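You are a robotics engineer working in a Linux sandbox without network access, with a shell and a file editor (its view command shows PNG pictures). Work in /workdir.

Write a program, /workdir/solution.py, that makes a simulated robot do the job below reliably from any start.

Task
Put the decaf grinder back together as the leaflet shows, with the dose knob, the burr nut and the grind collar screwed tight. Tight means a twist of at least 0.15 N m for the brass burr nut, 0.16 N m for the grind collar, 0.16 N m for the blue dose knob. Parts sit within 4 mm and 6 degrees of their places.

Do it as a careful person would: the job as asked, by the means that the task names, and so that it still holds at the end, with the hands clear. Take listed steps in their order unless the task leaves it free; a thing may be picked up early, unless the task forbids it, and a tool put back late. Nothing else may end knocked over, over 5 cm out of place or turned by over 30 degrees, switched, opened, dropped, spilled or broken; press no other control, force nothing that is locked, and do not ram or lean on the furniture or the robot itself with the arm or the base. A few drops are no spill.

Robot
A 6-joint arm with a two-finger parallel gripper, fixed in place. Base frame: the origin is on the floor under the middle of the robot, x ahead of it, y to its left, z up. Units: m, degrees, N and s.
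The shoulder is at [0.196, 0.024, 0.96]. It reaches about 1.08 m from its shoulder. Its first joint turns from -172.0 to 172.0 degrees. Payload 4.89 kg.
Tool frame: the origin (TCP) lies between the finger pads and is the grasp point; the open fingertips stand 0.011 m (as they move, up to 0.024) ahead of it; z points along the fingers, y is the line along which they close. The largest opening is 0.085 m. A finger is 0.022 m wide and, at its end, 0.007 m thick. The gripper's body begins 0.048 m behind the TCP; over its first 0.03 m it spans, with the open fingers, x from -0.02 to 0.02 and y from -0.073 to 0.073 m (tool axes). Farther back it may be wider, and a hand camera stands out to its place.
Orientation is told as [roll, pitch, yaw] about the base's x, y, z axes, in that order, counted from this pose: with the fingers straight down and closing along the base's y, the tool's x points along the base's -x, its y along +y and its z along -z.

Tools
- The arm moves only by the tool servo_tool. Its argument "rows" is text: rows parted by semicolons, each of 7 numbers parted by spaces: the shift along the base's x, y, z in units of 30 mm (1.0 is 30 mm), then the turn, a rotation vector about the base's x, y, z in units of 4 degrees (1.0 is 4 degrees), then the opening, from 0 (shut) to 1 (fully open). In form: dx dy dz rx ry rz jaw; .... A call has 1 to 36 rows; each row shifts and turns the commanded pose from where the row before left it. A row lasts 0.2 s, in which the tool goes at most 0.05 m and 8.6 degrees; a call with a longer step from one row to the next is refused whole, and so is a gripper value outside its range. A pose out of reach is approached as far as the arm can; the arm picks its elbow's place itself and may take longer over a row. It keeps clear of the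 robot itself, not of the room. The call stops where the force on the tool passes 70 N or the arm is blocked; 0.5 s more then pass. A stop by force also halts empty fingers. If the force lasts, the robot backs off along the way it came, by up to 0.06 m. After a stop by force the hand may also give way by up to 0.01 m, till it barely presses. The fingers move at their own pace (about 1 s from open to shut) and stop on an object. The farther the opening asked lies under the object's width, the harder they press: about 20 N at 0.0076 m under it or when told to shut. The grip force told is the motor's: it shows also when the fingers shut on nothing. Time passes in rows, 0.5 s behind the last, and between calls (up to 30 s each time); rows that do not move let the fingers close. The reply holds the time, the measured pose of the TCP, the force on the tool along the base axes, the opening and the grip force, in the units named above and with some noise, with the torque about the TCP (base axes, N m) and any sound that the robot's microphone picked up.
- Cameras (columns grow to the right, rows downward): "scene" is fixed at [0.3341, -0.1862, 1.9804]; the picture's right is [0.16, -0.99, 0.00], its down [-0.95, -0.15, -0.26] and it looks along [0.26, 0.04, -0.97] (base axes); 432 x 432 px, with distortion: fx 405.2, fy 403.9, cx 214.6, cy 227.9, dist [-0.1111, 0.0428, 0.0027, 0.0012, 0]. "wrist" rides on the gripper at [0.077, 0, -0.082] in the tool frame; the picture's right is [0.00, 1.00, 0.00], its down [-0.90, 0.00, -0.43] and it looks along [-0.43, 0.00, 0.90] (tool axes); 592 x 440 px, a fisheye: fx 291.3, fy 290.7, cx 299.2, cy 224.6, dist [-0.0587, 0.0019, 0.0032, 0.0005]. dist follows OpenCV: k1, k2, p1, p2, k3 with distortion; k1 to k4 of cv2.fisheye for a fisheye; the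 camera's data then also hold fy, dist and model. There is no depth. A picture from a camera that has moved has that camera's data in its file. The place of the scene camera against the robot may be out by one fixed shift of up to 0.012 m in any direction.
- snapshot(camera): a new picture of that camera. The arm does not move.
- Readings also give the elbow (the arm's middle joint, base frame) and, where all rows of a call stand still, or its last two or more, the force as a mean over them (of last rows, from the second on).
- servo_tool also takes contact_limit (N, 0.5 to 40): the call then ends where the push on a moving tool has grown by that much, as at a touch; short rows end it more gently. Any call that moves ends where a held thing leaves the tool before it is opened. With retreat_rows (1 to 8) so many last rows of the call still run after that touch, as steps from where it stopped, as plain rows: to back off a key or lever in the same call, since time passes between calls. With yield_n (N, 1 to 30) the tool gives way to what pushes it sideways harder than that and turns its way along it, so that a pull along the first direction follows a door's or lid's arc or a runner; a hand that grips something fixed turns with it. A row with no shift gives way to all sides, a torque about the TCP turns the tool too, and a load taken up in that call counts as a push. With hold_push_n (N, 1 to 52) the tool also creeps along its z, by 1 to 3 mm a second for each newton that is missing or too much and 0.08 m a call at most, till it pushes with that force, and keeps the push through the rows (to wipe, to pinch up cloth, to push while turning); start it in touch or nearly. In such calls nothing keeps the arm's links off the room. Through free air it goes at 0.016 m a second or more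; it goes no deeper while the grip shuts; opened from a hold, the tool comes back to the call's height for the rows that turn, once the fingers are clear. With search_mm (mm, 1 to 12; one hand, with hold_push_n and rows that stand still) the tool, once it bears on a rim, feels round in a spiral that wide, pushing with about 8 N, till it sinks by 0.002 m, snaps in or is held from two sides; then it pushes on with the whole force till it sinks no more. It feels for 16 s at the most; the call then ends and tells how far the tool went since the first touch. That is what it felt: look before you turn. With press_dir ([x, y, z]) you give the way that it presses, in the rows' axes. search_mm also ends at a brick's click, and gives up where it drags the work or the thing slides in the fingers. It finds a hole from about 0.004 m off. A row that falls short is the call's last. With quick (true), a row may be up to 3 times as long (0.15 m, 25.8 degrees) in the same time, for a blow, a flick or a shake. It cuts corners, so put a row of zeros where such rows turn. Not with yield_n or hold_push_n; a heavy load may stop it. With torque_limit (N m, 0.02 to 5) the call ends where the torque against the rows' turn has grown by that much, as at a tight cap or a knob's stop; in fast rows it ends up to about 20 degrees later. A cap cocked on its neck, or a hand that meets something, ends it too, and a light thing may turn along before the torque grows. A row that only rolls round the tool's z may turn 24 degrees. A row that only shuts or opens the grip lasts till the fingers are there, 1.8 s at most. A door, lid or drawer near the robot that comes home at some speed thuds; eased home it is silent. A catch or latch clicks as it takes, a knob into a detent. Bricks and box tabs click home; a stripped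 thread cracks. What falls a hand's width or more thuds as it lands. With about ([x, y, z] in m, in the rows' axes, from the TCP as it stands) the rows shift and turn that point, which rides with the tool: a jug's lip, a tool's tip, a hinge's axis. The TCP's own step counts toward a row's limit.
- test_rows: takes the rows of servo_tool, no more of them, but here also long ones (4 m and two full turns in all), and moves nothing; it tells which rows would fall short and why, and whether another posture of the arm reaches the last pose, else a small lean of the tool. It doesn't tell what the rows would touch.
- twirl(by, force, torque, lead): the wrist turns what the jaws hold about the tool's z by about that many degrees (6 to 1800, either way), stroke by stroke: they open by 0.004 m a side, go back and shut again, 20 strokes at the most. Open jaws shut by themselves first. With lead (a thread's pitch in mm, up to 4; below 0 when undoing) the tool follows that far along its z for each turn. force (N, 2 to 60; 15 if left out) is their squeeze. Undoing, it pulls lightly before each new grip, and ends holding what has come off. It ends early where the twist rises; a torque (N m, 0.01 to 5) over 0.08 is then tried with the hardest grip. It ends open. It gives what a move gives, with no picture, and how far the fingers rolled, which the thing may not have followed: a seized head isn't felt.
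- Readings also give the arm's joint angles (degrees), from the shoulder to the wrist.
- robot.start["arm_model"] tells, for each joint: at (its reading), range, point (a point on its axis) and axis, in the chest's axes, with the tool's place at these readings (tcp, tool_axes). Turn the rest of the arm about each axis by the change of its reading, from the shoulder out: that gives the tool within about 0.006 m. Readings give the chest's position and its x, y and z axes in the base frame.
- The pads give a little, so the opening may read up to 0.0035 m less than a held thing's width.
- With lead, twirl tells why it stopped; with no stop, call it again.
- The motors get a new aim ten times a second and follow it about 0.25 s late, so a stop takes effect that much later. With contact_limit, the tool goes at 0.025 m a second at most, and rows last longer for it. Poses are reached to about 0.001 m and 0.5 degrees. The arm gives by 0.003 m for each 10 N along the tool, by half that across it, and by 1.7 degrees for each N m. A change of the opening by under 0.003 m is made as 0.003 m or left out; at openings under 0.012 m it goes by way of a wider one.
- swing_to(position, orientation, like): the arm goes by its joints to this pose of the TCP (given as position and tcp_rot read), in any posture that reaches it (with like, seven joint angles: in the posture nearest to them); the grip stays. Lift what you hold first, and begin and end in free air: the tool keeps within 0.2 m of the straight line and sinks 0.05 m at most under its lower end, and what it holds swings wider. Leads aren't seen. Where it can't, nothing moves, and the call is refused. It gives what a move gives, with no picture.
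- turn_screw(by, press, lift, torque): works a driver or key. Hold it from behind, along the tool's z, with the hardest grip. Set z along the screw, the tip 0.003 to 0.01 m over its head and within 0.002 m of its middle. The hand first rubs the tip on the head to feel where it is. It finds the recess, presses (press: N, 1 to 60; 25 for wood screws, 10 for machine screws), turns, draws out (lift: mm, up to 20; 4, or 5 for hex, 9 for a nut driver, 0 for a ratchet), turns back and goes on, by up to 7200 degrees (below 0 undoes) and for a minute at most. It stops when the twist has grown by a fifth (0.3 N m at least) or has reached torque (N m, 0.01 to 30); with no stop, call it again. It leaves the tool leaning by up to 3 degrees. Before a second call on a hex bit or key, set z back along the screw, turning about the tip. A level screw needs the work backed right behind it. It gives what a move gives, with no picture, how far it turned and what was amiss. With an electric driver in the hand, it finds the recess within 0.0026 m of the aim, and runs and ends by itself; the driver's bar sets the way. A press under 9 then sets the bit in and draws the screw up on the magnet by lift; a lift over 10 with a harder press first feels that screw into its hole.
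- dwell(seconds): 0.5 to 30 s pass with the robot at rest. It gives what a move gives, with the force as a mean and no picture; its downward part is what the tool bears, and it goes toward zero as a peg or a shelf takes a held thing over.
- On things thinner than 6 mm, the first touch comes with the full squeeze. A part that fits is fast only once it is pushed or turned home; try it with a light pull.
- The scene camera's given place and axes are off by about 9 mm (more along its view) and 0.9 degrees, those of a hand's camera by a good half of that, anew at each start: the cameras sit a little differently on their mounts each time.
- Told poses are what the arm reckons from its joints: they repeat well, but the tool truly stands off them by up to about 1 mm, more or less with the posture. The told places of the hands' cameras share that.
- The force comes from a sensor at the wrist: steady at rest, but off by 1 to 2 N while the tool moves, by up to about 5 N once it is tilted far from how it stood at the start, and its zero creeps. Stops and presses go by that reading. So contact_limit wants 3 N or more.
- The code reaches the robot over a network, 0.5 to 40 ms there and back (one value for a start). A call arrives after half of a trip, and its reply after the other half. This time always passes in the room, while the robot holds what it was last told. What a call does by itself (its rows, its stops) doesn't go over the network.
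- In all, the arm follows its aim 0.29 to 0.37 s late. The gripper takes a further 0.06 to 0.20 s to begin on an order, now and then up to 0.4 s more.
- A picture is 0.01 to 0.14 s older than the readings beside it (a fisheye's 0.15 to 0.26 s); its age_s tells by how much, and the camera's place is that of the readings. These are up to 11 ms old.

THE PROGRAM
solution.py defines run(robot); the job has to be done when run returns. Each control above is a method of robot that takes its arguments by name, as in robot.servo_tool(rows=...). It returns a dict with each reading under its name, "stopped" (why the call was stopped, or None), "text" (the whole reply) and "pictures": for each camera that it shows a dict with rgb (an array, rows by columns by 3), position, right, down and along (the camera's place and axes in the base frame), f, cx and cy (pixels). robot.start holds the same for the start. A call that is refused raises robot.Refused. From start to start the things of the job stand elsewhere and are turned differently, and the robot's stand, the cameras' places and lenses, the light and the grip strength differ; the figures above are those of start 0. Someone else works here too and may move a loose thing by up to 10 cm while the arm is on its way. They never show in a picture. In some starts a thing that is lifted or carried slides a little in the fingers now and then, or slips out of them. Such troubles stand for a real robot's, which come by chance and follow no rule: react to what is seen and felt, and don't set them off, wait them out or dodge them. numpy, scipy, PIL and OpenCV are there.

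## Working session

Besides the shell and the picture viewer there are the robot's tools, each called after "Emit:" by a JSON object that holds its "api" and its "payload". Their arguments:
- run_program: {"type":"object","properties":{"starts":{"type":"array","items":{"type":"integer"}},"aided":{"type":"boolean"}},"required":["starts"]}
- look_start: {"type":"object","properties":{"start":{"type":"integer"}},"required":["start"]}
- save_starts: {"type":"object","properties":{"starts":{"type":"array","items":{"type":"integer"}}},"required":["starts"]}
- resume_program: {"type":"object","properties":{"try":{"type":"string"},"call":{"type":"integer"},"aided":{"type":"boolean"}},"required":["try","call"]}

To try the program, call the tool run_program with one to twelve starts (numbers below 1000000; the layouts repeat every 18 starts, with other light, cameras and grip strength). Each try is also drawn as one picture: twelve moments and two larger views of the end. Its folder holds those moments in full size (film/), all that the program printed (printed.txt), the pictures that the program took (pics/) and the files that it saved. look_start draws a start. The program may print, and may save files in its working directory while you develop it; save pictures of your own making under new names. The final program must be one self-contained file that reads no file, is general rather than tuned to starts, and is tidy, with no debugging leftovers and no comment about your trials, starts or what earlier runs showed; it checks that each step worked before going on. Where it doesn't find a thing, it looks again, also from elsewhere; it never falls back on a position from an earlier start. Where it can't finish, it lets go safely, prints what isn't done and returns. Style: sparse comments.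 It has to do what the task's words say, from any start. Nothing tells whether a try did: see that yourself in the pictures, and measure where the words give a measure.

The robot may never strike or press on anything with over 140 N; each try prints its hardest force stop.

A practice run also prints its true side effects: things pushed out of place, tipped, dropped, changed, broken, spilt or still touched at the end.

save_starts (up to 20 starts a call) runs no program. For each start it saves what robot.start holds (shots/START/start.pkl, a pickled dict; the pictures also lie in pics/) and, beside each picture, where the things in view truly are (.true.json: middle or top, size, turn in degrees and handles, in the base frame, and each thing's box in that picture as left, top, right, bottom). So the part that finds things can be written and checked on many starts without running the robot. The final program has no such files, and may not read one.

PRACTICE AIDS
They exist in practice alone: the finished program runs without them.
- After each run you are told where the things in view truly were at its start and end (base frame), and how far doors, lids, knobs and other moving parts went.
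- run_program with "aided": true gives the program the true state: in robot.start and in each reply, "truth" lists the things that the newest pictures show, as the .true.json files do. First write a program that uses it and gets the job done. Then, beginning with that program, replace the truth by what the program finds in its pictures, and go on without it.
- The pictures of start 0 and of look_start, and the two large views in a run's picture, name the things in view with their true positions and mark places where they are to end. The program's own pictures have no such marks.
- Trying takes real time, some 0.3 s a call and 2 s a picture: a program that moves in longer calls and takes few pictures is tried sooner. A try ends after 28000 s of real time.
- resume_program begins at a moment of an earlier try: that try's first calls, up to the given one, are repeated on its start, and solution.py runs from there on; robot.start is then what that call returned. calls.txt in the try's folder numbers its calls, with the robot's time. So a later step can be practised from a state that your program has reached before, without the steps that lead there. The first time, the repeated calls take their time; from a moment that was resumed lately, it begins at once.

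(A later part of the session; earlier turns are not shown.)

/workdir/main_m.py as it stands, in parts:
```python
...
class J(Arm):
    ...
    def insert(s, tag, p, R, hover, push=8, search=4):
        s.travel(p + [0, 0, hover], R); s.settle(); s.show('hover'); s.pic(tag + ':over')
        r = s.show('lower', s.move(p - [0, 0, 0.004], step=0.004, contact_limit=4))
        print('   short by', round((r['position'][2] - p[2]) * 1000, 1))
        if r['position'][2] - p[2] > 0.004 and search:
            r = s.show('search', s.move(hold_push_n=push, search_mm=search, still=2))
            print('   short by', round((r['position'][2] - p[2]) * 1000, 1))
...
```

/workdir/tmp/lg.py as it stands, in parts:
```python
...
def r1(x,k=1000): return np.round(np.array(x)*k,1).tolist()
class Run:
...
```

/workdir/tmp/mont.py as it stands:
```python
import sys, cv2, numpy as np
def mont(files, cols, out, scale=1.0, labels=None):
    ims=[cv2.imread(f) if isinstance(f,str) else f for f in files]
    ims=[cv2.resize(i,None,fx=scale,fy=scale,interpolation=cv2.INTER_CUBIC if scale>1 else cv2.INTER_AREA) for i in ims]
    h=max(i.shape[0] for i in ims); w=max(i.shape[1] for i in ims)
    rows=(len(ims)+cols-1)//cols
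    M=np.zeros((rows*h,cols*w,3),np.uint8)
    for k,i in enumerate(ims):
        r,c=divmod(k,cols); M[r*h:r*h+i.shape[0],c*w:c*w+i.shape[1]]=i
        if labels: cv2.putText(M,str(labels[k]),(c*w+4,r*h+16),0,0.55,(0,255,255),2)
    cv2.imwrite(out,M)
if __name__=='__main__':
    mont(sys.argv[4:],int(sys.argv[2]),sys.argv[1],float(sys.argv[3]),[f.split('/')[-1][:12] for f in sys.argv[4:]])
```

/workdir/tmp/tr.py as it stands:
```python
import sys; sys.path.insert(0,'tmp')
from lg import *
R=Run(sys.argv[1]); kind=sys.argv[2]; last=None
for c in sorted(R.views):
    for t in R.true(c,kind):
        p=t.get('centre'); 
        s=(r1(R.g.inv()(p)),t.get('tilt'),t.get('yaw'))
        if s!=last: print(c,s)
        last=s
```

```bash
cd /workdir && python3 - <<'E'
import sys; sys.path.insert(0,'tmp')
from lg import *
for n in (80,76,82,85,83):
    R=Run(f'018_start{n}'); print(n,[(e['name'],e['call'],round(e['time'])) for e in R.states], r1(R.g.p), round(R.g.yaw))
E
python3 tmp/lg.py 018_start80 360 428 | cut -c1-220; python3 tmp/tr.py 018_start80 'hopper lid'
```

```text
80 [('pan', 27, 71), ('star', 49, 111), ('sweeper', 70, 144), ('knob', 86, 169), ('ring', 115, 370), ('doser lid', 131, 399), ('burr', 148, 429), ('nut', 164, 454), ('spring 1', 198, 666), ('spring 2', 219, 700), ('spring 3', 240, 733), ('carrier', 266, 778), ('collar', 284, 808), ('pin', 304, 930), ('hopper', 323, 964), ('guard', 339, 989), ('hopper lid', 355, 1023)] [819.4, 1.0, 739.6] 0
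76 [('pan', 27, 69), ('star', 46, 110), ('sweeper', 82, 160), ('knob', 98, 190), ('ring', 116, 380), ('doser lid', 135, 411), ('burr', 156, 446), ('nut', 174, 473), ('spring 1', 201, 755), ('spring 2', 225, 793), ('spring 3', 244, 827), ('carrier', 264, 867), ('collar', 283, 898), ('pin', 301, 1005), ('hopper', 320, 1042), ('guard', 355, 1099), ('hopper lid', 371, 1131)] [819.8, -50.6, 739.3] 0
82 [('pan', 43, 97), ('star', 62, 130), ('sweeper', 83, 164), ('knob', 98, 186), ('ring', 119, 378), ('doser lid', 184, 522), ('burr', 200, 550), ('nut', 221, 582), ('spring 1', 349, 1022), ('spring 2', 390, 1083), ('spring 3', 408, 1114), ('carrier', 483, 1267), ('collar', 501, 1298), ('pin', 518, 1416), ('hopper', 549, 1475), ('guard', 568, 1513), ('hopper lid', 590, 1554)] [770.8, 0.5, 739.2] 0
85 [('pan', 43, 94), ('star', 62, 131), ('sweeper', 82, 168), ('knob', 98, 194), ('ring', 126, 399), ('doser lid', 142, 427), ('burr', 159, 456), ('nut', 181, 494), ('spring 1', 327, 934), ('spring 2', 351, 974), ('spring 3', 370, 1005), ('carrier', 393, 1042), ('collar', 409, 1069), ('pin', 427, 1189), ('hopper', 446, 1221), ('guard', 470, 1282), ('hopper lid', 490, 1318)] [820.0, 0.4, 738.7] 0
83 [('pan', 27, 69), ('star', 48, 112), ('sweeper', 63, 138), ('knob', 78, 162), ('ring', 146, 458), ('doser lid', 161, 484), ('burr', 178, 513), ('nut', 202, 548), ('spring 1', 226, 776), ('spring 2', 244, 811), ('spring 3', 268, 849), ('carrier', 287, 887), ('collar', 303, 918), ('pin', 324, 1041), ('hopper', 339, 1068), ('guard', 354, 1092), ('hopper lid', 376, 1130)] [770.1, 49.7, 739.3] 0
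360 1032.1 servo 1 {} [201, -367, 64] [0, -45, -30] [-0.8, -1.4, 0.6] [0.18, 0.0, 0.14] 33.9  
361 1034.0 servo 6 {} [171, -350, 99] [0, -45, -30] [-0.5, -0.8, -0.7] [0.07, -0.1, 0.06] 33.9  
362 1037.0 servo 9 {} [86, -306, 150] [0, 0, -28] [0.2, -0.5, -1.2] [0.11, 0.03, 0.02] 33.9  
     ('sight', 'hopper lid') {'score': -0.0, 'newest': 0.0, 'pose': [237.7, -390.8, 0.0], 'old': [235.1, -386.6, 0.0], 'up': False}
364 1039.2 servo 7 {} [38, -367, 220] [0, 0, 0] [0.5, 0.3, -0.8] [-0.01, 0.09, 0.01] 33.9  
366 1041.1 servo 6 {} [80, -257, 220] [0, 0, 0] [-0.9, -0.7, -0.7] [0.11, -0.12, 0.01] 33.9  
368 1042.7 servo 4 {} [87, -243, 220] [0, 0, 0] [-0.5, 0.1, -1.1] [0.0, -0.07, 0.01] 33.9  
     ('search', 'hopper lid') {'found': (np.float64(0.8564599544629107), array([ 1.09799649, -0.43189849,  0.73957316]), 0.0, False)}
370 1047.5 servo 13 {} [100, -260, 150] [0, 0, -74] [-0.3, 0.4, -0.5] [-0.03, -0.03, 0.01] 33.9  
372 1051.2 servo 15 {} [55, -381, 150] [0, 0, 15] [0.1, -0.2, -1.0] [0.05, 0.03, 0.01] 33.9  
374 1053.7 servo 9 {} [77, -320, 150] [0, 0, -30] [0.9, -0.5, -1.5] [0.09, 0.11, -0.01] 33.9  
     ('sight', 'hopper lid') {'score': 0.81, 'newest': 0.81, 'pose': [278.1, -434.2, 0.1], 'old': [277.5, -433.7, -0.1], 'up': False}
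376 1055.6 servo 1 {} [77, -321, 150] [0, 0, -30] [0.8, -0.5, -1.3] [0.11, 0.09, -0.01] 33.9  
377 1057.5 servo 6 {} [68, -315, 200] [0, 0, -30] [0.1, -0.3, -0.9] [0.06, 0.03, 0.01] 33.9  
378 1059.6 servo 7 {} [34, -377, 220] [0, 0, 0] [-0.1, -0.5, -0.4] [0.1, 0.01, -0.01] 33.9  
380 1061.5 servo 6 {} [76, -275, 220] [0, 0, 0] [0.4, -0.3, -0.4] [0.06, 0.04, 0.0] 33.9  
382 1063.0 servo 4 {} [82, -263, 220] [0, 0, 0] [-0.4, -0.5, -0.5] [0.09, -0.04, -0.01] 33.9  
     ('search', 'hopper lid') {'found': None}
384 1071.8 servo 22 {} [-171, 130, 280] [0, 0, 0] [-0.2, 0.3, 0.0] [-0.01, 0.0, 0.03] 33.9  
386 1074.4 servo 9 {} [-170, 380, 280] [0, 0, 0] [0.0, -0.8, -0.9] [0.13, -0.01, 0.01] 33.9  
388 1076.5 servo 7 {} [16, 370, 280] [0, 0, 1] [-0.6, -0.4, -0.6] [0.07, -0.07, 0.0] 33.9  
390 1079.1 servo 9 {} [50, 130, 280] [0, 0, 0] [0.2, 0.4, -0.4] [-0.02, 0.04, 0.02] 33.9  
392 1083.8 servo 19 {} [51, -130, 280] [0, 0, 0] [0.2, 0.1, -1.1] [0.04, 0.03, 0.01] 33.9  
394 1086.1 servo 8 {} [21, -360, 280] [0, 0, 0] [0.1, 0.3, -0.1] [-0.03, 0.03, -0.01] 33.9  
396 1088.2 servo 7 {} [-170, -380, 280] [0, 0, 0] [0.6, 0.0, -0.3] [0.02, 0.09, -0.01] 33.9  
398 1090.8 servo 9 {} [-170, -130, 279] [0, 0, 0] [-0.3, -0.6, -0.6] [0.08, -0.04, 0.0] 33.9  
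     ('search', 'hopper lid') {'found': (np.float64(0.39634341321236494), array([0.74862823, 0.09221107, 0.79942406]), 83.78745682575581, True)}
400 1121.0 servo 10 {} [-172, 31, 217] [0, 0, -50] [0.3, -1.0, -0.8] [0.17, 0.06, 0.02] 33.9  
402 1123.5 servo 9 {} [18, 213, 217] [0, 0, -5] [-0.6, 0.1, -0.7] [-0.01, -0.08, 0.01] 33.9  
404 1125.4 servo 6 {} [-92, 186, 217] [0, 0, -5] [0.7, 0.2, -0.5] [-0.02, 0.11, -0.01] 33.9  
     ('sight', 'hopper lid') {'score': 0.17, 'newest': 0.1, 'pose': [-70.2, 85.9, 50.5], 'old': [-70.5, 91.4, 59.8], 'up': True}
     ('search', 'hopper lid') {'found': None}
406 1150.1 servo 6 {} [-210, 170, 279] [0, 0, 0] [0.1, -0.7, -0.2] [0.13, 0.05, 0.0] 33.9  
408 1152.6 servo 9 {} [-210, 420, 280] [0, 0, 0] [0.8, -0.6, -0.6] [0.12, 0.12, 0.01] 33.9  
410 1155.0 servo 8 {} [-9, 414, 280] [0, 0, 0] [-0.3, 0.5, -0.8] [-0.07, -0.01, 0.02] 33.9  
412 1157.5 servo 9 {} [10, 169, 280] [0, 0, 0] [0.6, -0.2, -0.5] [0.04, 0.11, 0.01] 33.9  
414 1161.2 servo 14 {} [9, -90, 400] [0, 0, 0] [0.1, 0.4, -0.8] [-0.04, 0.06, 0.01] 33.9  
416 1163.7 servo 9 {} [11, -340, 280] [0, 0, 0] [0.0, 0.0, -0.6] [0.0, 0.03, 0.02] 33.9  
418 1166.0 servo 8 {} [-210, -340, 280] [0, 0, 0] [0.5, 0.1, -0.1] [0.02, 0.11, 0.0] 33.9  
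420 1168.6 servo 9 {} [-210, -90, 280] [0, 0, 0] [0.3, -1.5, -0.4] [0.22, 0.06, -0.01] 33.9  
     ('search', 'hopper lid') {'found': (np.float64(0.3870625343106178), array([0.83235118, 0.09715797, 0.78403557]), 81.80711011230962, True)}
422 1201.1 servo 9 {} [-81, 143, 201] [0, 0, 41] [0.2, -0.7, 0.2] [0.13, 0.04, 0.03] 33.9  
424 1204.8 servo 15 {} [120, 118, 201] [0, 0, -49] [0.2, -0.3, -0.3] [0.04, 0.05, 0.0] 33.9  
426 1207.3 servo 9 {} [-10, 191, 202] [0, 0, -4] [0.5, -0.4, -0.1] [0.08, 0.07, 0.01] 33.9  
     ('sight', 'hopper lid') {'score': 0.2, 'newest': 0.28, 'pose': [13.2, 92.1, 38.9], 'old': [13.2, 96.1, 44.4], 'up': True}
     ('search', 'hopper lid') {'found': None}
428 1241.4 servo 17 {} [-200, -150, 420] [0, 0, 0] [0.7, 0.2, 0.1] [-0.01, 0.12, 0.02] 33.9  
2 ([234.6, -387.6, 15.4], 0, -104.0)
359 ([276.5, -435.8, 15.4], 0, -105.0)
```

```bash
cd /workdir && cat src/47_scene.py
```

```text
SUPPORTS = {'board': ('pin', 'spring'), 'stand': ('hopper',)}
BY_SIZE = (('board', 'pan', 'ring', 'doser lid', 'burr', 'carrier', 'collar', 'hopper', 'hopper lid', 'star'),
           ('stand', 'sweeper', 'knob', 'nut', 'pin', 'guard'), ('spring',))
BACKGROUND = ('leaflet', 'wall')
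BOARD_TOP = 8 * MM
TABLE = np.array([(-0.29, 0.39), (-0.59, 0.59)])
PLAUSIBLE, SURE = 0.38, 0.5


def kind_of(name):
    return name.rstrip(' 123')


def resting(shape, R):
    """A shape's pose with the orientation R, on the table and over the origin."""
    return Pose(-(R @ shape.middle) * (1, 1, 0) - (shape.corners @ R.T)[:, 2].min() * UP, R)


def ways_to_rest(kind, tilt):
    """The poses in which a thing rests on the table at a tilt."""
    shape = SHAPES[kind]
    period = PERIODS.get(kind, 1) if tilt == 0 else 180 if kind in REVERSIBLE else 360
    step = min(math.degrees(4.5 * MM / shape.radius), 15) * (2 if tilt and shape.radius > 30 * MM else 1)
    return [resting(shape, spin(UP, yaw) @ spin((0, 1, 0), tilt)) for yaw in np.arange(0, period, step)]


@functools.cache
def ways_to_lean(kind):
    """Poses at all the tilts in which a thing may be left after a fall."""
    shape = SHAPES[kind]
    step = 30 if shape.radius < 20 * MM else 10 if kind in ('ring', 'doser lid', 'hopper lid', 'collar') else 15
    most = {'pan': 30, 'pin': 180, 'guard': 120, 'hopper': 120}.get(kind, 90)
    turns = [spin(UP, yaw) @ spin((0, 1, 0), tilt) @ spin(UP, roll)
             for tilt in range(0, most + 1, step) for roll in range(0, PERIODS.get(kind, 1), step)
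             for yaw in np.linspace(0, 360, int(360 / step * math.sin(math.radians(tilt))) + 1, endpoint=False)]
    return [resting(shape, R) for R in turns]


def footprint(points):
    return cv2.convexHull(np.float32(points[:, :2]))


def inside(outline, p):
    """How far a point lies inside a footprint."""
    return cv2.pointPolygonTest(outline, tuple(p[:2]), True)


class Thing:
    """A thing at a pose. It is perched if it rests on more than the table, the board or the stand."""

    def __init__(self, kind, pose, loose=True, perched=False, score=0.0):
        self.kind, self.shape, self.pose = kind, SHAPES[kind], pose
        self.loose, self.perched, self.score = loose, perched, score

    @property
    def centre(self):
        return self.pose(self.shape.middle)

    @property
    def corners(self):
        return self.pose(self.shape.corners)

    @property
    def bottom(self):
        return self.corners[:, 2].min()

    @property
    def stable_tilt(self):
        return min((0, *TILTS.get(self.kind, ())), key=lambda tilt: abs(tilt - self.pose.tilt))

    @property
    def askew(self):
        return abs(self.stable_tilt - self.pose.tilt)

    def like(self, pose):
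        """The one among the thing's equivalent poses that is nearest to a given pose."""
        own = self.reversed().pose if self.kind in REVERSIBLE and self.pose.axis @ pose.axis < 0 else self.pose
        roll = heading(own.R.T @ pose.R[:, 0])
        return own * Pose(R=spin(UP, roll - wrap(roll, PERIODS.get(self.kind, 1))))

    def reversed(self):
        return Thing(self.kind, self.pose.turned(spin(self.pose.R[:, 1], 180), self.centre), self.loose, self.perched)

    def levelled(self):
        """The pose, tipped to the nearest tilt at which the thing rests on a level top."""
        hinge = toward(heading(self.pose.axis) + 90)
        return self.pose.turned(spin(hinge, self.stable_tilt - self.pose.tilt), self.centre)

    def distance(self, P):
        return self.shape.distance((P - self.pose.p) @ self.pose.R)

    def gap_to(self, other):
        return other.distance(self.pose(thinned(self.shape.skin, 1500))).min()

    def clashes(self, other):
        """Whether the two take up the same room, by more than a rough find explains."""
        if self.kind in SUPPORTS.get(other.kind, ()) or other.kind in SUPPORTS.get(self.kind, ()):
            return False
        pairs = [(self, other), (other, self)][:1 + other.loose]
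        if other.loose and not any(k.perched or k.pose.tilt > 20 or k.kind == 'board' for k in (self, other)):
            return any(inside(footprint(a.corners), b.centre) > -0.6 * inside(footprint(b.corners), b.centre)
                       for a, b in pairs)
        return any(a.gap_to(b) < -4.5 * MM for a, b in pairs) or norm(self.centre - other.centre) < 10 * MM


class Scene:
    """Where the things stand, as far as is known."""

    def __init__(self, grinder):
        self.frame, self.table = grinder, grinder.p[2]
        self.things = {kind: Thing(kind, grinder, loose=False) for kind in ('grinder', *BACKGROUND)}
        self.phantoms = []
        x, y = np.meshgrid(np.arange(-0.26, 0.14, 0.02), np.arange(-0.58, 0.58, 0.02))
        self.tabletop = grinder(np.c_[x.ravel(), y.ravel(), 0 * x.ravel()])

    def distances(self, points, radii, skip=(), within=0.025):
        """How far some balls are from each of the things that they come near."""
        found = {}
        for name, thing in self.things.items():
            near = np.linalg.norm(points - thing.centre, axis=1) - radii < thing.shape.radius + within
            if name not in skip and near.any():
                found[name] = min(within, (thing.distance(points[near]) - radii[near]).min())
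        return found

    def hidden(self, thing, eye):
        """The share of a thing that the others hide from an eye."""
        P = thinned(thing.corners, 30)
        rays = P[:, None] + np.linspace(0.03, 0.9, 30)[:, None] * (eye - P)[:, None]
        blocked = [(other.distance(rays) < -1 * MM).any(1) for other in self.things.values()
                   if other is not thing and other.kind not in BACKGROUND and not other.shape.clear]
        return np.any(blocked, axis=0).mean()

    def neighbours(self, name, within):
        """The loose parts around a thing, the nearest first."""
        gaps = {other: self.things[name].gap_to(thing) for other, thing in self.things.items()
                if thing.loose and other != name and other not in SUPPORTS}
        return sorted((other for other in gaps if gaps[other] < within), key=gaps.get)

    def patch_around(self, p):
        return np.clip(self.frame.inv()(p)[:2, None] + (-0.2, 0.2), TABLE[:, :1], TABLE[:, 1:])

    def floors(self, thing):
        """The heights of the table, the board or the stand that a thing may rest on where it is."""
        board = self.things.get('board')
        within = inside(footprint(board.corners), thing.centre) if board and thing.kind not in SUPPORTS else -1
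        rises = [0] * (within < 4 * MM) + [BOARD_TOP] * (within > -4 * MM)
        return self.table + np.array(rises + [5 * MM] * (thing.kind == 'hopper' and thing.pose.tilt < 10))

    def mask(self, view, skip=(), level=None, edges=True):
        """Closes the parts of a picture that show known things; with a level, just their edges and what is higher."""
        covered = np.zeros_like(view.free)
        for name, thing in self.things.items():
            if name not in skip and name not in BACKGROUND:
                solids = [k for k in thing.shape.solids[name in SUPPORTS:]
                          if level is None or thing.pose(k.hull)[:, 2].max() > level + 15 * MM]
                view.paint(solids, thing.pose, covered, level or 0.0)
                if edges and len(solids) < len(thing.shape.solids):
                    view.draw(thing.shape, thing.pose, covered)
        if edges:
            view.draw(TABLE_TOP, self.frame, covered)
        view.open = view.free * (1 - cv2.dilate(covered, np.ones((3, 3), np.uint8)))

    def unmask(self, view, name, thing=None, edges=False):
        """Closes the parts of a picture where other things may hide this one."""
        thing = thing or self.things[name]
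        raised = thing.perched or thing.bottom > self.table + 14 * MM
        self.mask(view, [name], thing.corners[:, 2].max() if raised else None, edges)

    def examine(self, thing, views, trust=0.0):
        """The thing as it fits the views best near its pose, with a score for how well it shows."""
        kind, shape = thing.kind, thing.shape
        views = best_views(views, thinned(thing.corners, 60))
        if not views:
            return Thing(kind, thing.pose, perched=thing.perched)
        if kind == 'spring':
            return self.examine_spring(thing, views)
        fits = []
        if thing.perched:
            thing = Thing(kind, refine(shape, thing.pose, views, (8, 6, 4, 3, 2, 1.5), 4 * MM, 6))
            thing = thing.reversed() if kind in REVERSIBLE and thing.pose.tilt > 90 else thing
            fits = [(thing.pose, True, -0.05)]
            thing = Thing(kind, thing.levelled()) if thing.askew < 12 else None
            if thing:
                fits.append((refine(shape, thing.pose, views, rise=4 * MM), True, -0.025))
        for rise in self.floors(thing) - thing.bottom if thing else ():
            if abs(rise) < 5 * MM or not fits:
                fits.append((refine(shape, lifted(thing.pose, rise), views), False, 0))
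        best = max((Thing(kind, pose, perched=perched, score=likeness(shape, pose, views, trust) + handicap)
                    for pose, perched, handicap in fits), key=lambda fit: fit.score)
        if kind not in PERIODS and best.pose.tilt < 0.5:
            best.pose = Pose(best.pose.p, self.frame.R)
        return best

    def examine_spring(self, thing, views):
        fits, ways = [], ways_to_rest('spring', 0) + ways_to_rest('spring', 90)
        floors = [(z, False) for z in self.floors(thing) if abs(z - thing.bottom) < 10 * MM]
        for z, perched in floors + [(thing.bottom, True)] * thing.perched:
            poses = [Pose((*thing.centre[:2], z), self.frame.R) * way for way in ways]
            score, pose = match_outline(thing.shape, poses, views, rises=np.arange(-6, 7, 2) * MM if perched else (0,))
            fits.append(Thing('spring', pose, perched=perched, score=score - 0.02 * perched))
        return max(fits, key=lambda fit: fit.score)

    def rate(self, thing, view):
        """How well one picture shows a thing at its pose."""
        if thing.kind == 'spring':
            return match_outline(thing.shape, [thing.pose], [view], reach=2 * MM)[0]
        return likeness(thing.shape, thing.pose, [view], TRUST)

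    def find(self, names, views, patch=TABLE):
        """Looks for things that rest on a patch of the table; the large ones first, to mask them."""
        for kinds in BY_SIZE:
            for count in (3, 8):
                wanted = [name for name in names if kind_of(name) in kinds and name not in self.things]
                if wanted:
                    for view in views:
                        self.mask(view, edges='spring' not in kinds)
                    sweep, found = Sweep(views, self.frame, *patch), []
                    for kind in sorted(set(map(kind_of, wanted))):
                        rises = (0, BOARD_TOP) if kind in SUPPORTS['board'] else (0,)
                        for tilts in [(0, 90)] if kind == 'spring' else [(tilt,) for tilt in (0, *TILTS.get(kind, ()))]:
                            poses = [lifted(k, z) for tilt in tilts for k in ways_to_rest(kind, tilt) for z in rises]
                            found += self.propose(kind, sweep, poses, count + 3 * (kind == 'spring'), perched=False)
                    self.admit(wanted, found)

    def propose(self, kind, sweep, poses, count, perched):
        for rough, pose in sweep.candidates(SHAPES[kind], poses, count):
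            thing = self.examine(Thing(kind, pose, perched=perched), sweep.views)
            shown = max(view.shows(thinned(thing.corners, 100)).mean() for view in sweep.views)
            thing.score = (thing.score * rough - 0.08 if kind == 'spring' else thing.score) * ramp(shown, 0.1, 0.6)
            yield thing

    def storeys(self, patch, margin):
        """The heights over a patch of the table on which something may lie, each with the patch that it spans."""
        found = {(0, 0, 0): patch}
        for name, thing in self.things.items():
            for solid in thing.shape.solids if name not in BACKGROUND else ():
                P = self.frame.inv()(thing.pose(solid.hull))
                span = np.clip(np.c_[P.min(0) - margin, P.max(0) + margin][:2], patch[:, :1], patch[:, 1:])
                if np.ptp(P[:, :2], axis=0).min() > 15 * MM and np.ptp(span, axis=1).min() > margin:
                    found.setdefault((round(P[:, 2].max() / 0.008) * 0.008, *np.round(P.mean(0)[:2] / 0.05)), span)
        return [(key[0], span) for key, span in found.items()]

    def find_perched(self, name, views, patch):
        """Looks for a thing at any tilt, on the table or on other things; keeps an earlier find if it is better."""
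        kind, last = kind_of(name), self.things.pop(name, None)
        found, shape = [last] * bool(last), SHAPES[kind]
        poses = [k for tilt in (0, 90) for k in ways_to_rest(kind, tilt)] if kind == 'spring' else ways_to_lean(kind)
        for height, span in self.storeys(patch, 0.5 * shape.radius):
            for view in views:
                self.mask(view, level=self.table + height + min(shape.height, 20 * MM), edges=kind != 'spring')
            hanging = [lifted(k, height - k.p[2]) for k in poses if k.tilt < 50 and 8 * MM < k.p[2] < height]
            found += self.propose(kind, Sweep(views, self.frame, *span), [lifted(k, height) for k in poses] + hanging,
                                  2 if height else 5, perched=True)
        self.admit([name], found)

    def find_lost(self, name, views, patch):
        """The likeliest find for a thing that may have fallen, or None."""
        self.find([name], views, patch)
        if name not in self.things or self.things[name].score < SURE:
            self.find_perched(name, views, patch)
        return self.things.pop(name, None)

    def admit(self, names, found):
        """Takes the best of some finds, as far as they can be real, for the things of these names."""
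        for thing in sorted(found, key=lambda thing: -thing.score):
            name = next((n for n in names if kind_of(n) == thing.kind and n not in self.things), None)
            if name and thing.score > PLAUSIBLE and self.possible(thing):
                self.things[name] = thing

    def possible(self, thing):
        """Whether a find is borne by something, takes no other thing's room, and is no print or known phantom."""
        others = [other for name, other in self.things.items() if name not in BACKGROUND]
        steady = thing.kind in PERIODS or thing.askew < 12
        borne = steady and abs(thing.bottom - self.table) < 6 * MM or min(map(thing.gap_to, others)) < 8 * MM
        printed = self.things['leaflet'].distance(thing.centre) < -25 * MM
        refuted = any(k.kind == thing.kind and norm(k.centre - thing.centre) < 12 * MM for k in self.phantoms)
        return borne and not printed and not refuted and not any(map(thing.clashes, others))
```

```bash
cd /workdir && python3 tmp/lg.py 018_start76 320 355 | cut -c1-200; python3 tmp/tr.py 018_start76 'hopper'; echo; python3 tmp/lg.py 018_start82 119 184 | cut -c1-200; python3 tmp/tr.py 018_start82 ring
```

```text
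320 1041.9 servo 1 {} [-2, -74, 255] [1, 0, -89] [-0.2, 0.4, -0.4] [-0.06, -0.05, -0.02] 22.1  
321 1045.2 servo 10 {} [23, -366, 200] [0, 0, -37] [0.5, 0.8, 0.7] [-0.12, 0.07, -0.01] 22.1  
     ('sight', 'hopper') {'score': 0.61, 'newest': 0.61, 'pose': [132.7, -448.4, 4.9], 'old': [136.2, -450.6, 0.4], 'up': False}
     ('stray', 'hopper lid') {'score': 0.9}
323 1048.1 servo 8 {} [136, -389, 144] [0, -30, -30] [0.5, 1.0, 0.4] [-0.11, 0.08, -0.07] 16.8  
     ('sight', 'hopper') {'score': 0.77, 'newest': 0.77, 'pose': [135.6, -450.5, 0.1], 'old': [132.7, -448.4, 4.9], 'up': False}
325 1049.2 servo 1 {} [136, -389, 144] [0, -30, -30] [0.5, 0.9, 0.4] [-0.1, 0.09, -0.06] 16.8  
326 1051.0 servo 6 {} [114, -376, 187] [0, -30, -30] [0.9, 0.6, -0.3] [-0.08, 0.1, -0.07] 16.8  
327 1053.8 servo 8 {} [23, -366, 200] [0, 0, -36] [-0.1, 0.6, 0.6] [-0.08, -0.03, -0.01] 16.8  
     ('sight', 'hopper') {'score': 0.61, 'newest': 0.61, 'pose': [132.2, -448.5, 4.9], 'old': [135.6, -450.5, 0.1], 'up': False}
     ('stray', 'hopper lid') {'score': 0.9}
329 1056.8 servo 8 {} [135, -388, 144] [0, -30, -30] [-0.1, 1.0, 0.5] [-0.11, 0.02, -0.05] 16.8  
     ('sight', 'hopper') {'score': 0.76, 'newest': 0.75, 'pose': [135.4, -450.3, 0.0], 'old': [132.2, -448.5, 4.9], 'up': False}
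331 1057.8 servo 1 {} [135, -388, 144] [0, -30, -30] [0.1, 0.9, 0.6] [-0.1, 0.06, -0.06] 16.8  
332 1059.7 servo 6 {} [114, -376, 187] [0, -30, -30] [0.7, 0.3, -0.5] [-0.05, 0.06, -0.05] 16.8  
333 1062.5 servo 8 {} [23, -365, 200] [0, 0, -36] [0.6, 1.2, 0.0] [-0.17, 0.07, -0.02] 16.8  
     ('sight', 'hopper') {'score': 0.6, 'newest': 0.6, 'pose': [132.1, -448.6, 4.9], 'old': [135.4, -450.3, 0.0], 'up': False}
     ('stray', 'hopper lid') {'score': 0.91}
335 1065.5 servo 8 {} [136, -389, 143] [0, -30, -30] [-0.2, 0.6, 0.5] [-0.05, 0.01, -0.03] 16.8  
     ('sight', 'hopper') {'score': 0.76, 'newest': 0.76, 'pose': [135.4, -450.3, 0.1], 'old': [132.1, -448.6, 4.9], 'up': False}
337 1066.5 servo 1 {} [136, -389, 143] [0, -30, -30] [0.2, 0.4, 0.4] [-0.03, 0.06, -0.03] 16.8  
338 1068.4 servo 6 {} [114, -377, 186] [0, -30, -30] [0.7, 1.2, -0.1] [-0.14, 0.08, -0.09] 16.8  
339 1071.2 servo 8 {} [22, -366, 200] [0, 0, -36] [0.1, 0.9, 0.5] [-0.14, -0.01, -0.02] 16.8  
     ('sight', 'hopper') {'score': 0.59, 'newest': 0.6, 'pose': [135.6, -450.8, 0.1], 'old': [135.4, -450.3, 0.1], 'up': False}
     ('stray', 'hopper lid') {'score': 0.91}
341 1074.1 servo 8 {} [140, -391, 139] [0, -30, -30] [-0.8, 0.8, 0.3] [-0.1, -0.07, -0.02] 16.8  
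     ('sight', 'hopper') {'score': 0.76, 'newest': 0.76, 'pose': [135.2, -450.1, 0.0], 'old': [135.6, -450.8, 0.1], 'up': False}
343 1075.3 servo 2 {} [139, -391, 139] [0, -30, -30] [0.5, 0.8, 0.2] [-0.09, 0.08, -0.06] 16.8  
344 1077.8 servo 9 {'contact_limit': 5} [155, -400, 107] [0, -30, -30] [0.7, 0.7, 0.5] [-0.06, 0.13, -0.06] 16.8  
345 1079.1 servo 1 {} [155, -400, 107] [0, -30, -30] [0.7, 0.8, 0.7] [0.0, 0.12, -0.06] 4.4  
     ('gripped', 'hopper') {'pose': [134.1, -448.6, 0.5], 'tool': [154.8, -399.0, 106.8]}
347 1087.3 servo 36 {} [-26, -72, 310] [0, -30, -1] [0.6, -0.1, -2.3] [0.07, -0.01, 0.01] 4.4  
348 1090.6 servo 13 {} [-7, 54, 357] [0, -30, 0] [0.4, -0.7, -2.2] [0.14, -0.03, 0.05] 4.4  
     ('hover', 'hopper') {'pose': [1.2, 0.8, 249.8], 'old': [-0.2, 0.8, 250.0]}
350 1091.9 servo 2 {} [-7, 53, 358] [0, -29, 0] [0.3, 0.0, -1.8] [0.05, -0.01, 0.0] 4.4  
351 1094.0 servo 7 {'contact_limit': 4} [-6, 54, 331] [0, -29, 0] [1.1, 0.6, 0.2] [0.08, 0.04, 0.04] 4.4 stopped in row 7: the force on the tool changed by as much a 
     ('lowered', 'hopper') {'height': np.float64(0.0), 'pose': [0.7, 0.3, 224.7]}
352 1095.8 servo 1 {} [-6, 53, 331] [0, -29, 0] [0.3, 0.7, -0.6] [-0.07, 0.02, -0.04] 10.8  
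353 1097.7 servo 6 {} [-31, 53, 375] [0, -29, 0] [0.6, 0.4, -1.1] [-0.04, 0.01, -0.03] 10.8  
     ('seen', 'hopper') {'score': 0.64, 'there': 0.64, 'pose': [0.0, 0.0, 224.0], 'old': [0.0, 0.0, 224.0]}
355 1098.7 servo 1 {} [-31, 53, 375] [0, -29, 0] [0.6, 0.6, -0.9] [-0.07, 0.03, -0.05] 10.8  
2 ([136.0, -450.7, 50.7], 0, -1.0)
346 ([134.0, -448.7, 50.7], 1, -3.0)
349 ([0.2, 0.6, 300.7], 1, 27.0)
354 ([0.2, -0.4, 274.7], 0, 27.0)

119 378.4 servo 1 {} [-122, 1, 215] [0, -2, -26] [0.3, 0.0, 0.5] [0.0, 0.05, 0.02] 32.7  
120 381.3 servo 10 {} [-42, -294, 161] [0, 0, -34] [0.2, 0.3, 0.9] [-0.04, 0.06, 0.02] 32.7  
     ('sight', 'ring') {'score': 0.48, 'newest': 0.48, 'pose': [-87.9, -263.2, -0.1], 'old': [-88.3, -262.4, -0.2], 'up': False}
     ('stray', 'doser lid') {'score': 0.87}
     ('stray', 'guard') {'score': 0.81}
122 383.9 servo 5 {} [-65, -224, 105] [0, 0, -30] [0.6, -0.6, 0.5] [0.07, 0.09, 0.03] 16.7  
     ('sight', 'ring') {'score': 0.52, 'newest': 0.52, 'pose': [-88.4, -263.1, -0.1], 'old': [-87.9, -263.2, -0.1], 'up': False}
124 386.5 servo 9 {'contact_limit': 5} [-65, -224, 65] [0, 0, -30] [0.6, 0.3, 0.8] [-0.04, 0.09, 0.02] 16.7  
125 387.8 servo 1 {} [-65, -224, 65] [0, 0, -30] [0.4, 0.5, 0.8] [-0.03, 0.06, 0.02] 4.1  
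     ('gripped', 'ring') {'pose': [-87.5, -263.4, -0.1], 'tool': [-65.0, -224.4, 65.6]}
127 396.1 servo 36 {} [-108, 44, 230] [0, 0, -15] [0.5, -0.1, 0.2] [0.04, 0.07, 0.03] 4.1  
128 397.0 servo 1 {} [-108, 44, 230] [0, 0, -15] [0.3, -0.1, 0.2] [0.04, 0.04, 0.03] 4.1  
     ('hover', 'ring') {'pose': [-119.9, -0.2, 163.3], 'old': [-119.9, -0.2, 164.8]}
130 398.3 servo 2 {} [-108, 44, 232] [0, 0, -15] [0.8, 0.1, 0.0] [0.02, 0.13, 0.01] 4.1  
131 399.4 servo 2 {} [-109, 43, 233] [0, 0, -15] [0.8, -0.1, -0.1] [0.04, 0.12, 0.02] 4.1  
132 402.9 servo 16 {'contact_limit': 4} [-108, 43, 174] [0, 0, -15] [-0.1, -0.2, 2.0] [0.01, 0.03, 0.04] 4.1 stopped in row 15: the force on the tool changed by as much  
     ('lowered', 'ring') {'height': np.float64(0.01), 'pose': [-119.7, -0.4, 107.2]}
133 420.2 servo 2 {'hold_push_n': 8, 'search_mm': 4, 'press_dir': [0, 0, -1]} [-108, 42, 174] [0, 0, -18] [13.6, 7.4, 8.6] [0.16, -0.11, 0.22] 4.3  ['the tool went since the first touch: [0.0001, -0.0
     ('searched', 'ring') {'height': np.float64(0.01), 'pose': [-122.3, -0.3, 106.6]}
134 422.7 servo 9 {} [-113, 40, 228] [-1, 1, -18] [0.6, -0.2, -0.3] [0.05, 0.09, 0.01] 4.3  
     ('hover', 'ring') {'pose': [-128.2, -3.5, 161.4], 'old': [-128.2, -3.5, 161.4]}
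136 424.0 servo 2 {} [-108, 44, 232] [0, 0, -15] [0.2, 0.0, -0.1] [0.01, 0.03, 0.02] 4.3  
137 427.5 servo 16 {'contact_limit': 4} [-108, 44, 173] [0, 0, -15] [0.9, 0.1, 0.7] [0.0, 0.11, 0.02] 4.1 stopped in row 15: the force on the tool changed by as much  
     ('lowered', 'ring') {'height': np.float64(0.01), 'pose': [-119.6, 0.1, 106.3]}
138 442.6 servo 2 {'hold_push_n': 8, 'search_mm': 7, 'press_dir': [0, 0, -1]} [-108, 47, 173] [-1, -1, -16] [0.7, -1.2, 1.2] [-0.06, 0.06, 0.05] 4.3 stopped in row 2: it sank and bears again, or is he
     ('searched', 'ring') {'height': np.float64(0.01), 'pose': [-119.6, 3.1, 105.9]}
139 445.1 servo 9 {} [-108, 48, 231] [-1, -1, -16] [0.5, 0.1, 0.4] [0.0, 0.07, 0.0] 4.1  
     ('hover', 'ring') {'pose': [-119.1, 3.9, 155.1], 'old': [-119.1, 3.9, 164.7]}
141 446.8 servo 4 {} [-108, 43, 242] [0, 0, -15] [0.4, 0.0, 0.0] [0.01, 0.08, 0.01] 4.1  
142 454.5 servo 31 {} [-98, -202, 102] [0, 0, -30] [0.6, 0.1, 0.3] [0.0, 0.08, 0.02] 4.1  
     ('hover', 'ring') {'pose': [-120.7, -240.8, 25.1], 'old': [-120.7, -240.8, 25.5]}
144 455.8 servo 2 {} [-97, -201, 102] [0, 0, -30] [0.6, -0.2, 0.0] [0.04, 0.07, 0.01] 4.1  
145 457.8 servo 6 {'contact_limit': 4} [-97, -201, 78] [0, 0, -30] [0.3, -0.2, 1.1] [-0.04, 0.0, 0.02] 4.1 stopped in row 6: the force on the tool changed by as much a 
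146 458.9 servo 1 {} [-97, -201, 77] [0, 0, -30] [0.5, 0.3, 0.8] [-0.06, 0.08, 0.02] 10.8  
147 460.8 servo 6 {} [-98, -201, 128] [0, 0, -30] [0.3, 0.0, 0.4] [-0.02, 0.05, 0.01] 10.8  
148 462.6 servo 5 {} [-74, -272, 162] [0, 0, -34] [0.3, 0.1, 0.7] [-0.02, 0.07, 0.01] 10.8  
     ('sight', 'ring') {'score': 0.47, 'newest': 0.47, 'pose': [-119.3, -239.8, -0.1], 'old': [-120.0, -240.0, 0.0], 'up': False}
     ('stray', 'doser lid') {'score': 0.85}
150 465.2 servo 5 {} [-96, -200, 105] [0, 0, -30] [0.4, -0.3, 1.0] [0.03, 0.06, 0.02] 16.7  
     ('sight', 'ring') {'score': 0.53, 'newest': 0.53, 'pose': [-119.7, -239.9, -0.0], 'old': [-119.3, -239.8, -0.1], 'up': False}
152 466.4 servo 2 {} [-97, -201, 104] [0, 0, -30] [0.6, -0.5, 1.0] [0.06, 0.1, 0.02] 16.7  
153 468.9 servo 9 {'contact_limit': 5} [-97, -201, 66] [0, 0, -30] [0.6, -0.1, 1.0] [0.01, 0.09, 0.03] 16.7  
154 470.2 servo 1 {} [-97, -201, 66] [0, 0, -30] [0.6, 0.0, 1.0] [-0.02, 0.08, 0.04] 4.1  
     ('gripped', 'ring') {'pose': [-119.2, -240.0, -0.2], 'tool': [-96.6, -201.1, 65.5]}
156 473.0 servo 35 {} [-147, -111, 121] [0, 0, -18] [0.5, -0.4, 0.4] [0.04, 0.07, 0.0] 0.0 stopped in row 10: the held thing left the tool; the command 
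157 474.3 servo 1 {} [-147, -110, 121] [0, 0, -18] [0.7, 0.1, 0.4] [-0.02, 0.09, 0.0] 10.8  
158 476.2 servo 6 {} [-147, -110, 171] [0, 0, -18] [0.6, 0.0, 0.4] [0.0, 0.09, 0.01] 10.8  
159 478.4 servo 7 {} [-189, -245, 220] [0, 0, 0] [0.5, 0.3, 0.9] [-0.05, 0.09, 0.01] 10.8  
161 480.6 servo 7 {} [-50, -154, 220] [0, 0, 0] [0.3, -0.1, 0.6] [0.0, 0.05, 0.02] 10.8  
163 482.8 servo 7 {} [-190, -64, 220] [0, 0, 0] [0.5, 0.0, 0.9] [0.0, 0.09, 0.01] 10.8  
     ('search', 'ring') {'found': (np.float64(0.49035818659974967), array([ 0.61466428, -0.18161003,  0.73909513]), 0.0, False)}
165 492.4 servo 8 {} [-222, -253, 161] [0, 0, -31] [0.7, 0.5, 0.8] [-0.08, 0.12, 0.01] 10.8  
167 494.7 servo 7 {} [-123, -90, 163] [0, 0, -32] [0.4, -0.2, 0.4] [0.01, 0.06, 0.01] 10.8  
169 496.7 servo 6 {} [-109, -212, 161] [0, 0, -31] [0.2, 0.4, 0.8] [-0.09, 0.05, 0.01] 10.8  
     ('sight', 'ring') {'score': 0.53, 'newest': 0.45, 'pose': [-156.7, -182.1, -0.3], 'old': [-156.4, -181.9, -0.1], 'up': False}
171 499.2 servo 5 {} [-134, -142, 104] [0, 0, -30] [0.6, -0.2, 0.7] [0.02, 0.09, 0.03] 16.7  
     ('sight', 'ring') {'score': 0.56, 'newest': 0.56, 'pose': [-157.1, -181.7, -0.0], 'old': [-156.7, -182.1, -0.3], 'up': False}
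173 500.4 servo 2 {} [-134, -143, 104] [0, 0, -30] [0.8, 0.1, 0.7] [-0.02, 0.13, 0.03] 16.7  
174 502.9 servo 9 {'contact_limit': 5} [-135, -143, 67] [0, 0, -30] [0.6, 0.4, 1.1] [-0.07, 0.11, 0.03] 16.7  
175 504.2 servo 1 {} [-135, -143, 67] [0, 0, -30] [0.7, 0.6, 0.9] [-0.08, 0.11, 0.03] 4.1  
     ('gripped', 'ring') {'pose': [-157.7, -181.1, -0.1], 'tool': [-134.9, -142.6, 66.7]}
177 511.8 servo 33 {} [-108, 44, 232] [0, 0, -15] [0.5, 0.2, 0.4] [-0.01, 0.06, 0.03] 4.1  
     ('hover', 'ring') {'pose': [-119.7, 0.6, 165.0], 'old': [-119.7, 0.6, 165.0]}
179 513.1 servo 2 {} [-108, 43, 232] [0, 0, -15] [0.9, 0.1, 0.3] [0.01, 0.12, 0.03] 4.1  
180 516.9 servo 15 {'contact_limit': 4} [-108, 43, 162] [0, 0, -15] [0.9, 0.0, 1.4] [-0.03, 0.04, 0.03] 4.1 stopped in row 15: the force on the tool changed by as much  
     ('lowered', 'ring') {'height': np.float64(-0.0), 'pose': [-120.0, 0.2, 95.0]}
181 518.7 servo 1 {} [-108, 43, 162] [0, 0, -15] [0.6, 0.4, 1.0] [-0.07, 0.09, 0.03] 10.8  
182 520.6 servo 6 {} [-108, 43, 212] [0, 0, -15] [0.6, 0.0, 0.6] [0.01, 0.1, 0.02] 10.8  
     ('seen', 'ring') {'score': 0.59, 'there': 0.57, 'pose': [-118.8, 0.6, 95.1], 'old': [-120.0, 0.0, 95.0]}
184 521.7 servo 1 {} [-108, 43, 212] [0, 0, -15] [0.6, 0.2, 0.5] [-0.01, 0.1, 0.02] 10.8  
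2 ([-89.1, -263.4, 31.8], 0, -14.0)
126 ([-88.1, -263.4, 31.8], 0, -12.0)
129 ([-119.8, -0.4, 182.8], 0, -2.0)
135 ([-127.8, -3.4, 180.8], 1, -5.0)
140 ([-119.8, 3.6, 185.8], 1, -2.0)
143 ([-121.1, -241.4, 55.8], 0, -17.0)
149 ([-120.1, -239.4, 31.8], 0, -17.0)
155 ([-120.1, -240.4, 31.8], 0, -16.0)
160 ([-158.0, -182.3, 31.8], 0, -5.0)
176 ([-158.0, -181.3, 31.8], 0, -6.0)
178 ([-119.8, 0.6, 196.8], 0, 10.0)
183 ([-119.8, -0.4, 126.8], 0, 9.0)
```

```bash
cd /workdir && python3 tmp/lg.py 018_start85 212 310 | cut -c1-190 | grep -v "servo [0-9]* {} " ; python3 tmp/lg.py 018_start82 408 483 | cut -c1-190 | grep -v "servo [0-9]* {} "
```

```text
213 569.4 servo 8 {'contact_limit': 11} [-1, 1, 247] [0, 0, 15] [0.2, 0.0, -0.4] [-0.01, 0.04, -0.03] 0.0  
     ('sight', 'nut') {'score': 0.41, 'newest': 0.8, 'pose': [-1.2, 0.6, 207.5], 'old': [-0.5, 0.9, 203.5], 'up': True}
     ('stray', 'hopper') {'score': 0.21}
     ('sight', 'nut') {'score': 0.38, 'newest': 0.3, 'pose': [-1.2, 0.6, 208.7], 'old': [-1.2, 0.6, 207.5], 'up': True}
224 583.9 servo 7 {'contact_limit': 5} [-1, 1, 235] [0, 0, -15] [-0.3, -0.3, -0.3] [0.05, -0.01, -0.01] 34.0  
     ('sight', 'nut') {'score': 0.41, 'newest': 0.8, 'pose': [-1.3, 0.6, 208.5], 'old': [-1.2, 0.6, 208.7], 'up': True}
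     ('stray', 'hopper') {'score': 0.18}
     ('sight', 'hopper') {'score': 0.08, 'newest': 0.08, 'pose': [-10.4, -149.5, 13.3], 'old': [-8.8, -144.6, 13.9], 'up': False}
     ('search', 'hopper') {'found': (np.float64(0.730734004009891), array([ 0.80764147, -0.15827283,  0.75216157]), 60.500000062473205, False)}
     ('sight', 'hopper') {'score': 0.75, 'newest': 0.8, 'pose': [-12.5, -158.2, 13.5], 'old': [-12.5, -158.7, 13.5], 'up': False}
     ('sight', 'nut') {'score': 0.38, 'newest': 0.31, 'pose': [-1.3, 0.6, 209.4], 'old': [-1.3, 0.6, 208.5], 'up': True}
251 621.3 servo 7 {'contact_limit': 5} [-1, 0, 236] [0, 0, 15] [0.2, 0.0, 0.1] [-0.03, 0.04, 0.01] 34.0  
     ('sight', 'nut') {'score': 0.41, 'newest': 0.82, 'pose': [-1.4, 0.4, 208.8], 'old': [-1.3, 0.6, 209.4], 'up': True}
     ('stray', 'hopper') {'score': 0.71}
     ('sight', 'nut') {'score': 0.37, 'newest': 0.26, 'pose': [-1.3, 0.4, 210.2], 'old': [-1.4, 0.4, 208.8], 'up': True}
264 638.9 servo 7 {'contact_limit': 5} [-2, 1, 238] [0, 0, -45] [0.2, 0.2, -0.1] [-0.03, 0.03, 0.01] 34.0  
     ('search', 'nut') {'found': (np.float64(0.4918962191408072), array([ 0.86497497, -0.14909819,  0.76685704]), 87.73109176503344, True)}
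     ('sight', 'nut') {'score': 0.16, 'newest': 0.06, 'pose': [45.8, -148.1, 28.3], 'old': [44.8, -149.5, 28.2], 'up': True}
     ('search', 'nut') {'found': (np.float64(0.4227075508681774), array([ 0.80109938, -0.01231418,  0.92628254]), 37.62109831209915, True)}
     ('sight', 'nut') {'score': 0.58, 'newest': 0.66, 'pose': [-19.3, -10.8, 187.6], 'old': [-18.9, -12.7, 187.6], 'up': True}
     ('stray', 'hopper') {'score': 0.71}
     ('sight', 'nut') {'score': 0.62, 'newest': 0.59, 'pose': [-19.5, -9.7, 185.5], 'old': [-19.3, -10.8, 187.6], 'up': True}
290 690.7 servo 8 {'contact_limit': 5} [-17, -14, 234] [8, 18, -12] [1.6, 0.2, 1.0] [-0.03, 0.23, 0.04] 30.0 stopped in row 5: the force on the tool changed by as much a 
     ('sight', 'nut') {'score': 0.67, 'newest': 0.75, 'pose': [-20.7, -8.5, 183.7], 'old': [-19.5, -9.7, 185.5], 'up': True}
     ('stray', 'hopper') {'score': 0.73}
     ('sight', 'nut') {'score': 0.66, 'newest': 0.65, 'pose': [-20.9, -8.9, 183.3], 'old': [-20.7, -8.5, 183.7], 'up': True}
302 709.9 servo 7 {'contact_limit': 5} [-17, -1, 213] [-14, 15, 12] [-0.4, 0.0, 2.6] [0.06, -0.04, 0.02] 26.7  
     ('gripped', 'nut') {'pose': [-20.8, -8.6, 183.4], 'tool': [-16.7, -0.3, 213.5]}
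     ('hover', 'nut') {'pose': [-39.9, 199.8, 24.2], 'old': [-39.9, 199.8, 24.8]}
307 719.8 servo 6 {'contact_limit': 4} [-36, 203, 34] [0, 15, 31] [0.3, 0.2, 1.6] [0.05, 0.0, 0.02] 20.8 stopped in row 6: the force on the tool changed by as much a 
     ('search', 'spring 3') {'found': (np.float64(0.5221292695512008), array([0.60588037, 0.04640191, 0.77477454]), 90.0, True)}
     ('sight', 'spring 3') {'score': 0.55, 'newest': 0.77, 'pose': [-158.2, 39.9, 29.6], 'old': [-164.9, 46.1, 35.6], 'up': True}
     ('search', 'spring 3') {'found': (np.float64(0.46493827418872496), array([0.69103008, 0.03692639, 0.83477454]), 90.0, True)}
     ('sight', 'spring 3') {'score': 0.49, 'newest': 0.72, 'pose': [-85.8, 42.2, 97.6], 'old': [-79.8, 36.5, 95.6], 'up': True}
     ('search', 'spring 3') {'found': (np.float64(0.423626225646002), array([0.60597059, 0.12838598, 0.74717454]), 0.0, False)}
     ('sight', 'spring 3') {'score': 0.68, 'newest': 0.75, 'pose': [-165.9, 128.7, 8.0], 'old': [-164.7, 128.1, 8.0], 'up': False}
     ('stray', 'pin') {'score': 0.66}
     ('sight', 'pin') {'score': 0.86, 'newest': 0.86, 'pose': [-226.6, 114.5, -0.0], 'old': [-225.8, 114.7, 0.1], 'up': False}
     ('sight', 'pin') {'score': 0.71, 'newest': 0.71, 'pose': [-224.2, 114.8, -0.0], 'old': [-226.6, 114.5, -0.0], 'up': False}
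438 1182.3 servo 8 {'contact_limit': 5} [-237, 114, 57] [0, -30, 0] [-0.1, 1.1, 1.2] [-0.12, 0.05, -0.04] 28.1  
     ('gripped', 'pin') {'pose': [-224.3, 114.9, -0.0], 'tool': [-236.5, 115.1, 57.2]}
     ('hover', 'pin') {'pose': [-49.2, 201.0, 31.0], 'old': [-49.2, 201.0, 31.3]}
444 1198.1 servo 5 {'contact_limit': 4} [-78, 250, 23] [-1, 60, 119] [0.3, 1.8, -0.7] [-0.25, -0.13, -0.09] 14.0 stopped in row 5: the force on the tool changed by as much a 
     ('sight', 'spring 3') {'score': 0.0, 'newest': -0.07, 'pose': [-165.9, 128.7, 8.0], 'old': [-165.9, 128.7, 8.0], 'up': False}
     ('search', 'spring 3') {'found': (np.float64(0.45055325689325626), array([0.60547059, 0.12898388, 0.74717454]), 0.0, False)}
     ('sight', 'spring 3') {'score': 0.61, 'newest': 0.74, 'pose': [-165.5, 128.1, 8.0], 'old': [-165.2, 128.7, 8.0], 'up': False}
     ('search', 'spring 3') {'found': (np.float64(0.41380309099295515), array([0.78329815, 0.11577273, 0.73917454]), 0.0, False)}
     ('sight', 'spring 3') {'score': 0.96, 'newest': 0.96, 'pose': [12.6, 114.7, 0.0], 'old': [12.6, 115.3, 0.0], 'up': False}
     ('stray', 'pin') {'score': 0.34}
     ('sight', 'spring 3') {'score': 0.95, 'newest': 0.93, 'pose': [12.9, 114.4, 0.0], 'old': [12.6, 114.7, 0.0], 'up': False}
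474 1252.2 servo 7 {'contact_limit': 5} [13, 114, 28] [0, 0, 30] [0.6, -0.5, 0.7] [0.08, 0.09, 0.01] 25.7  
     ('gripped', 'spring 3') {'pose': [13.0, 114.1, 0.0], 'tool': [13.3, 114.3, 27.9]}
479 1263.3 servo 9 {'contact_limit': 4} [-21, -38, 216] [0, 0, 15] [1.3, -0.3, 0.9] [0.03, 0.17, 0.02] 11.9 stopped in row 9: the force on the tool changed by as much a 
     ('lowered', 'spring 3') {'height': np.float64(0.0), 'pose': [-21.7, -38.1, 188.0]}
     ('seen', 'spring 3') {'score': 0.81, 'pose': [-22.0, -38.1, 187.5], 'old': [-22.0, -38.1, 187.5]}
```

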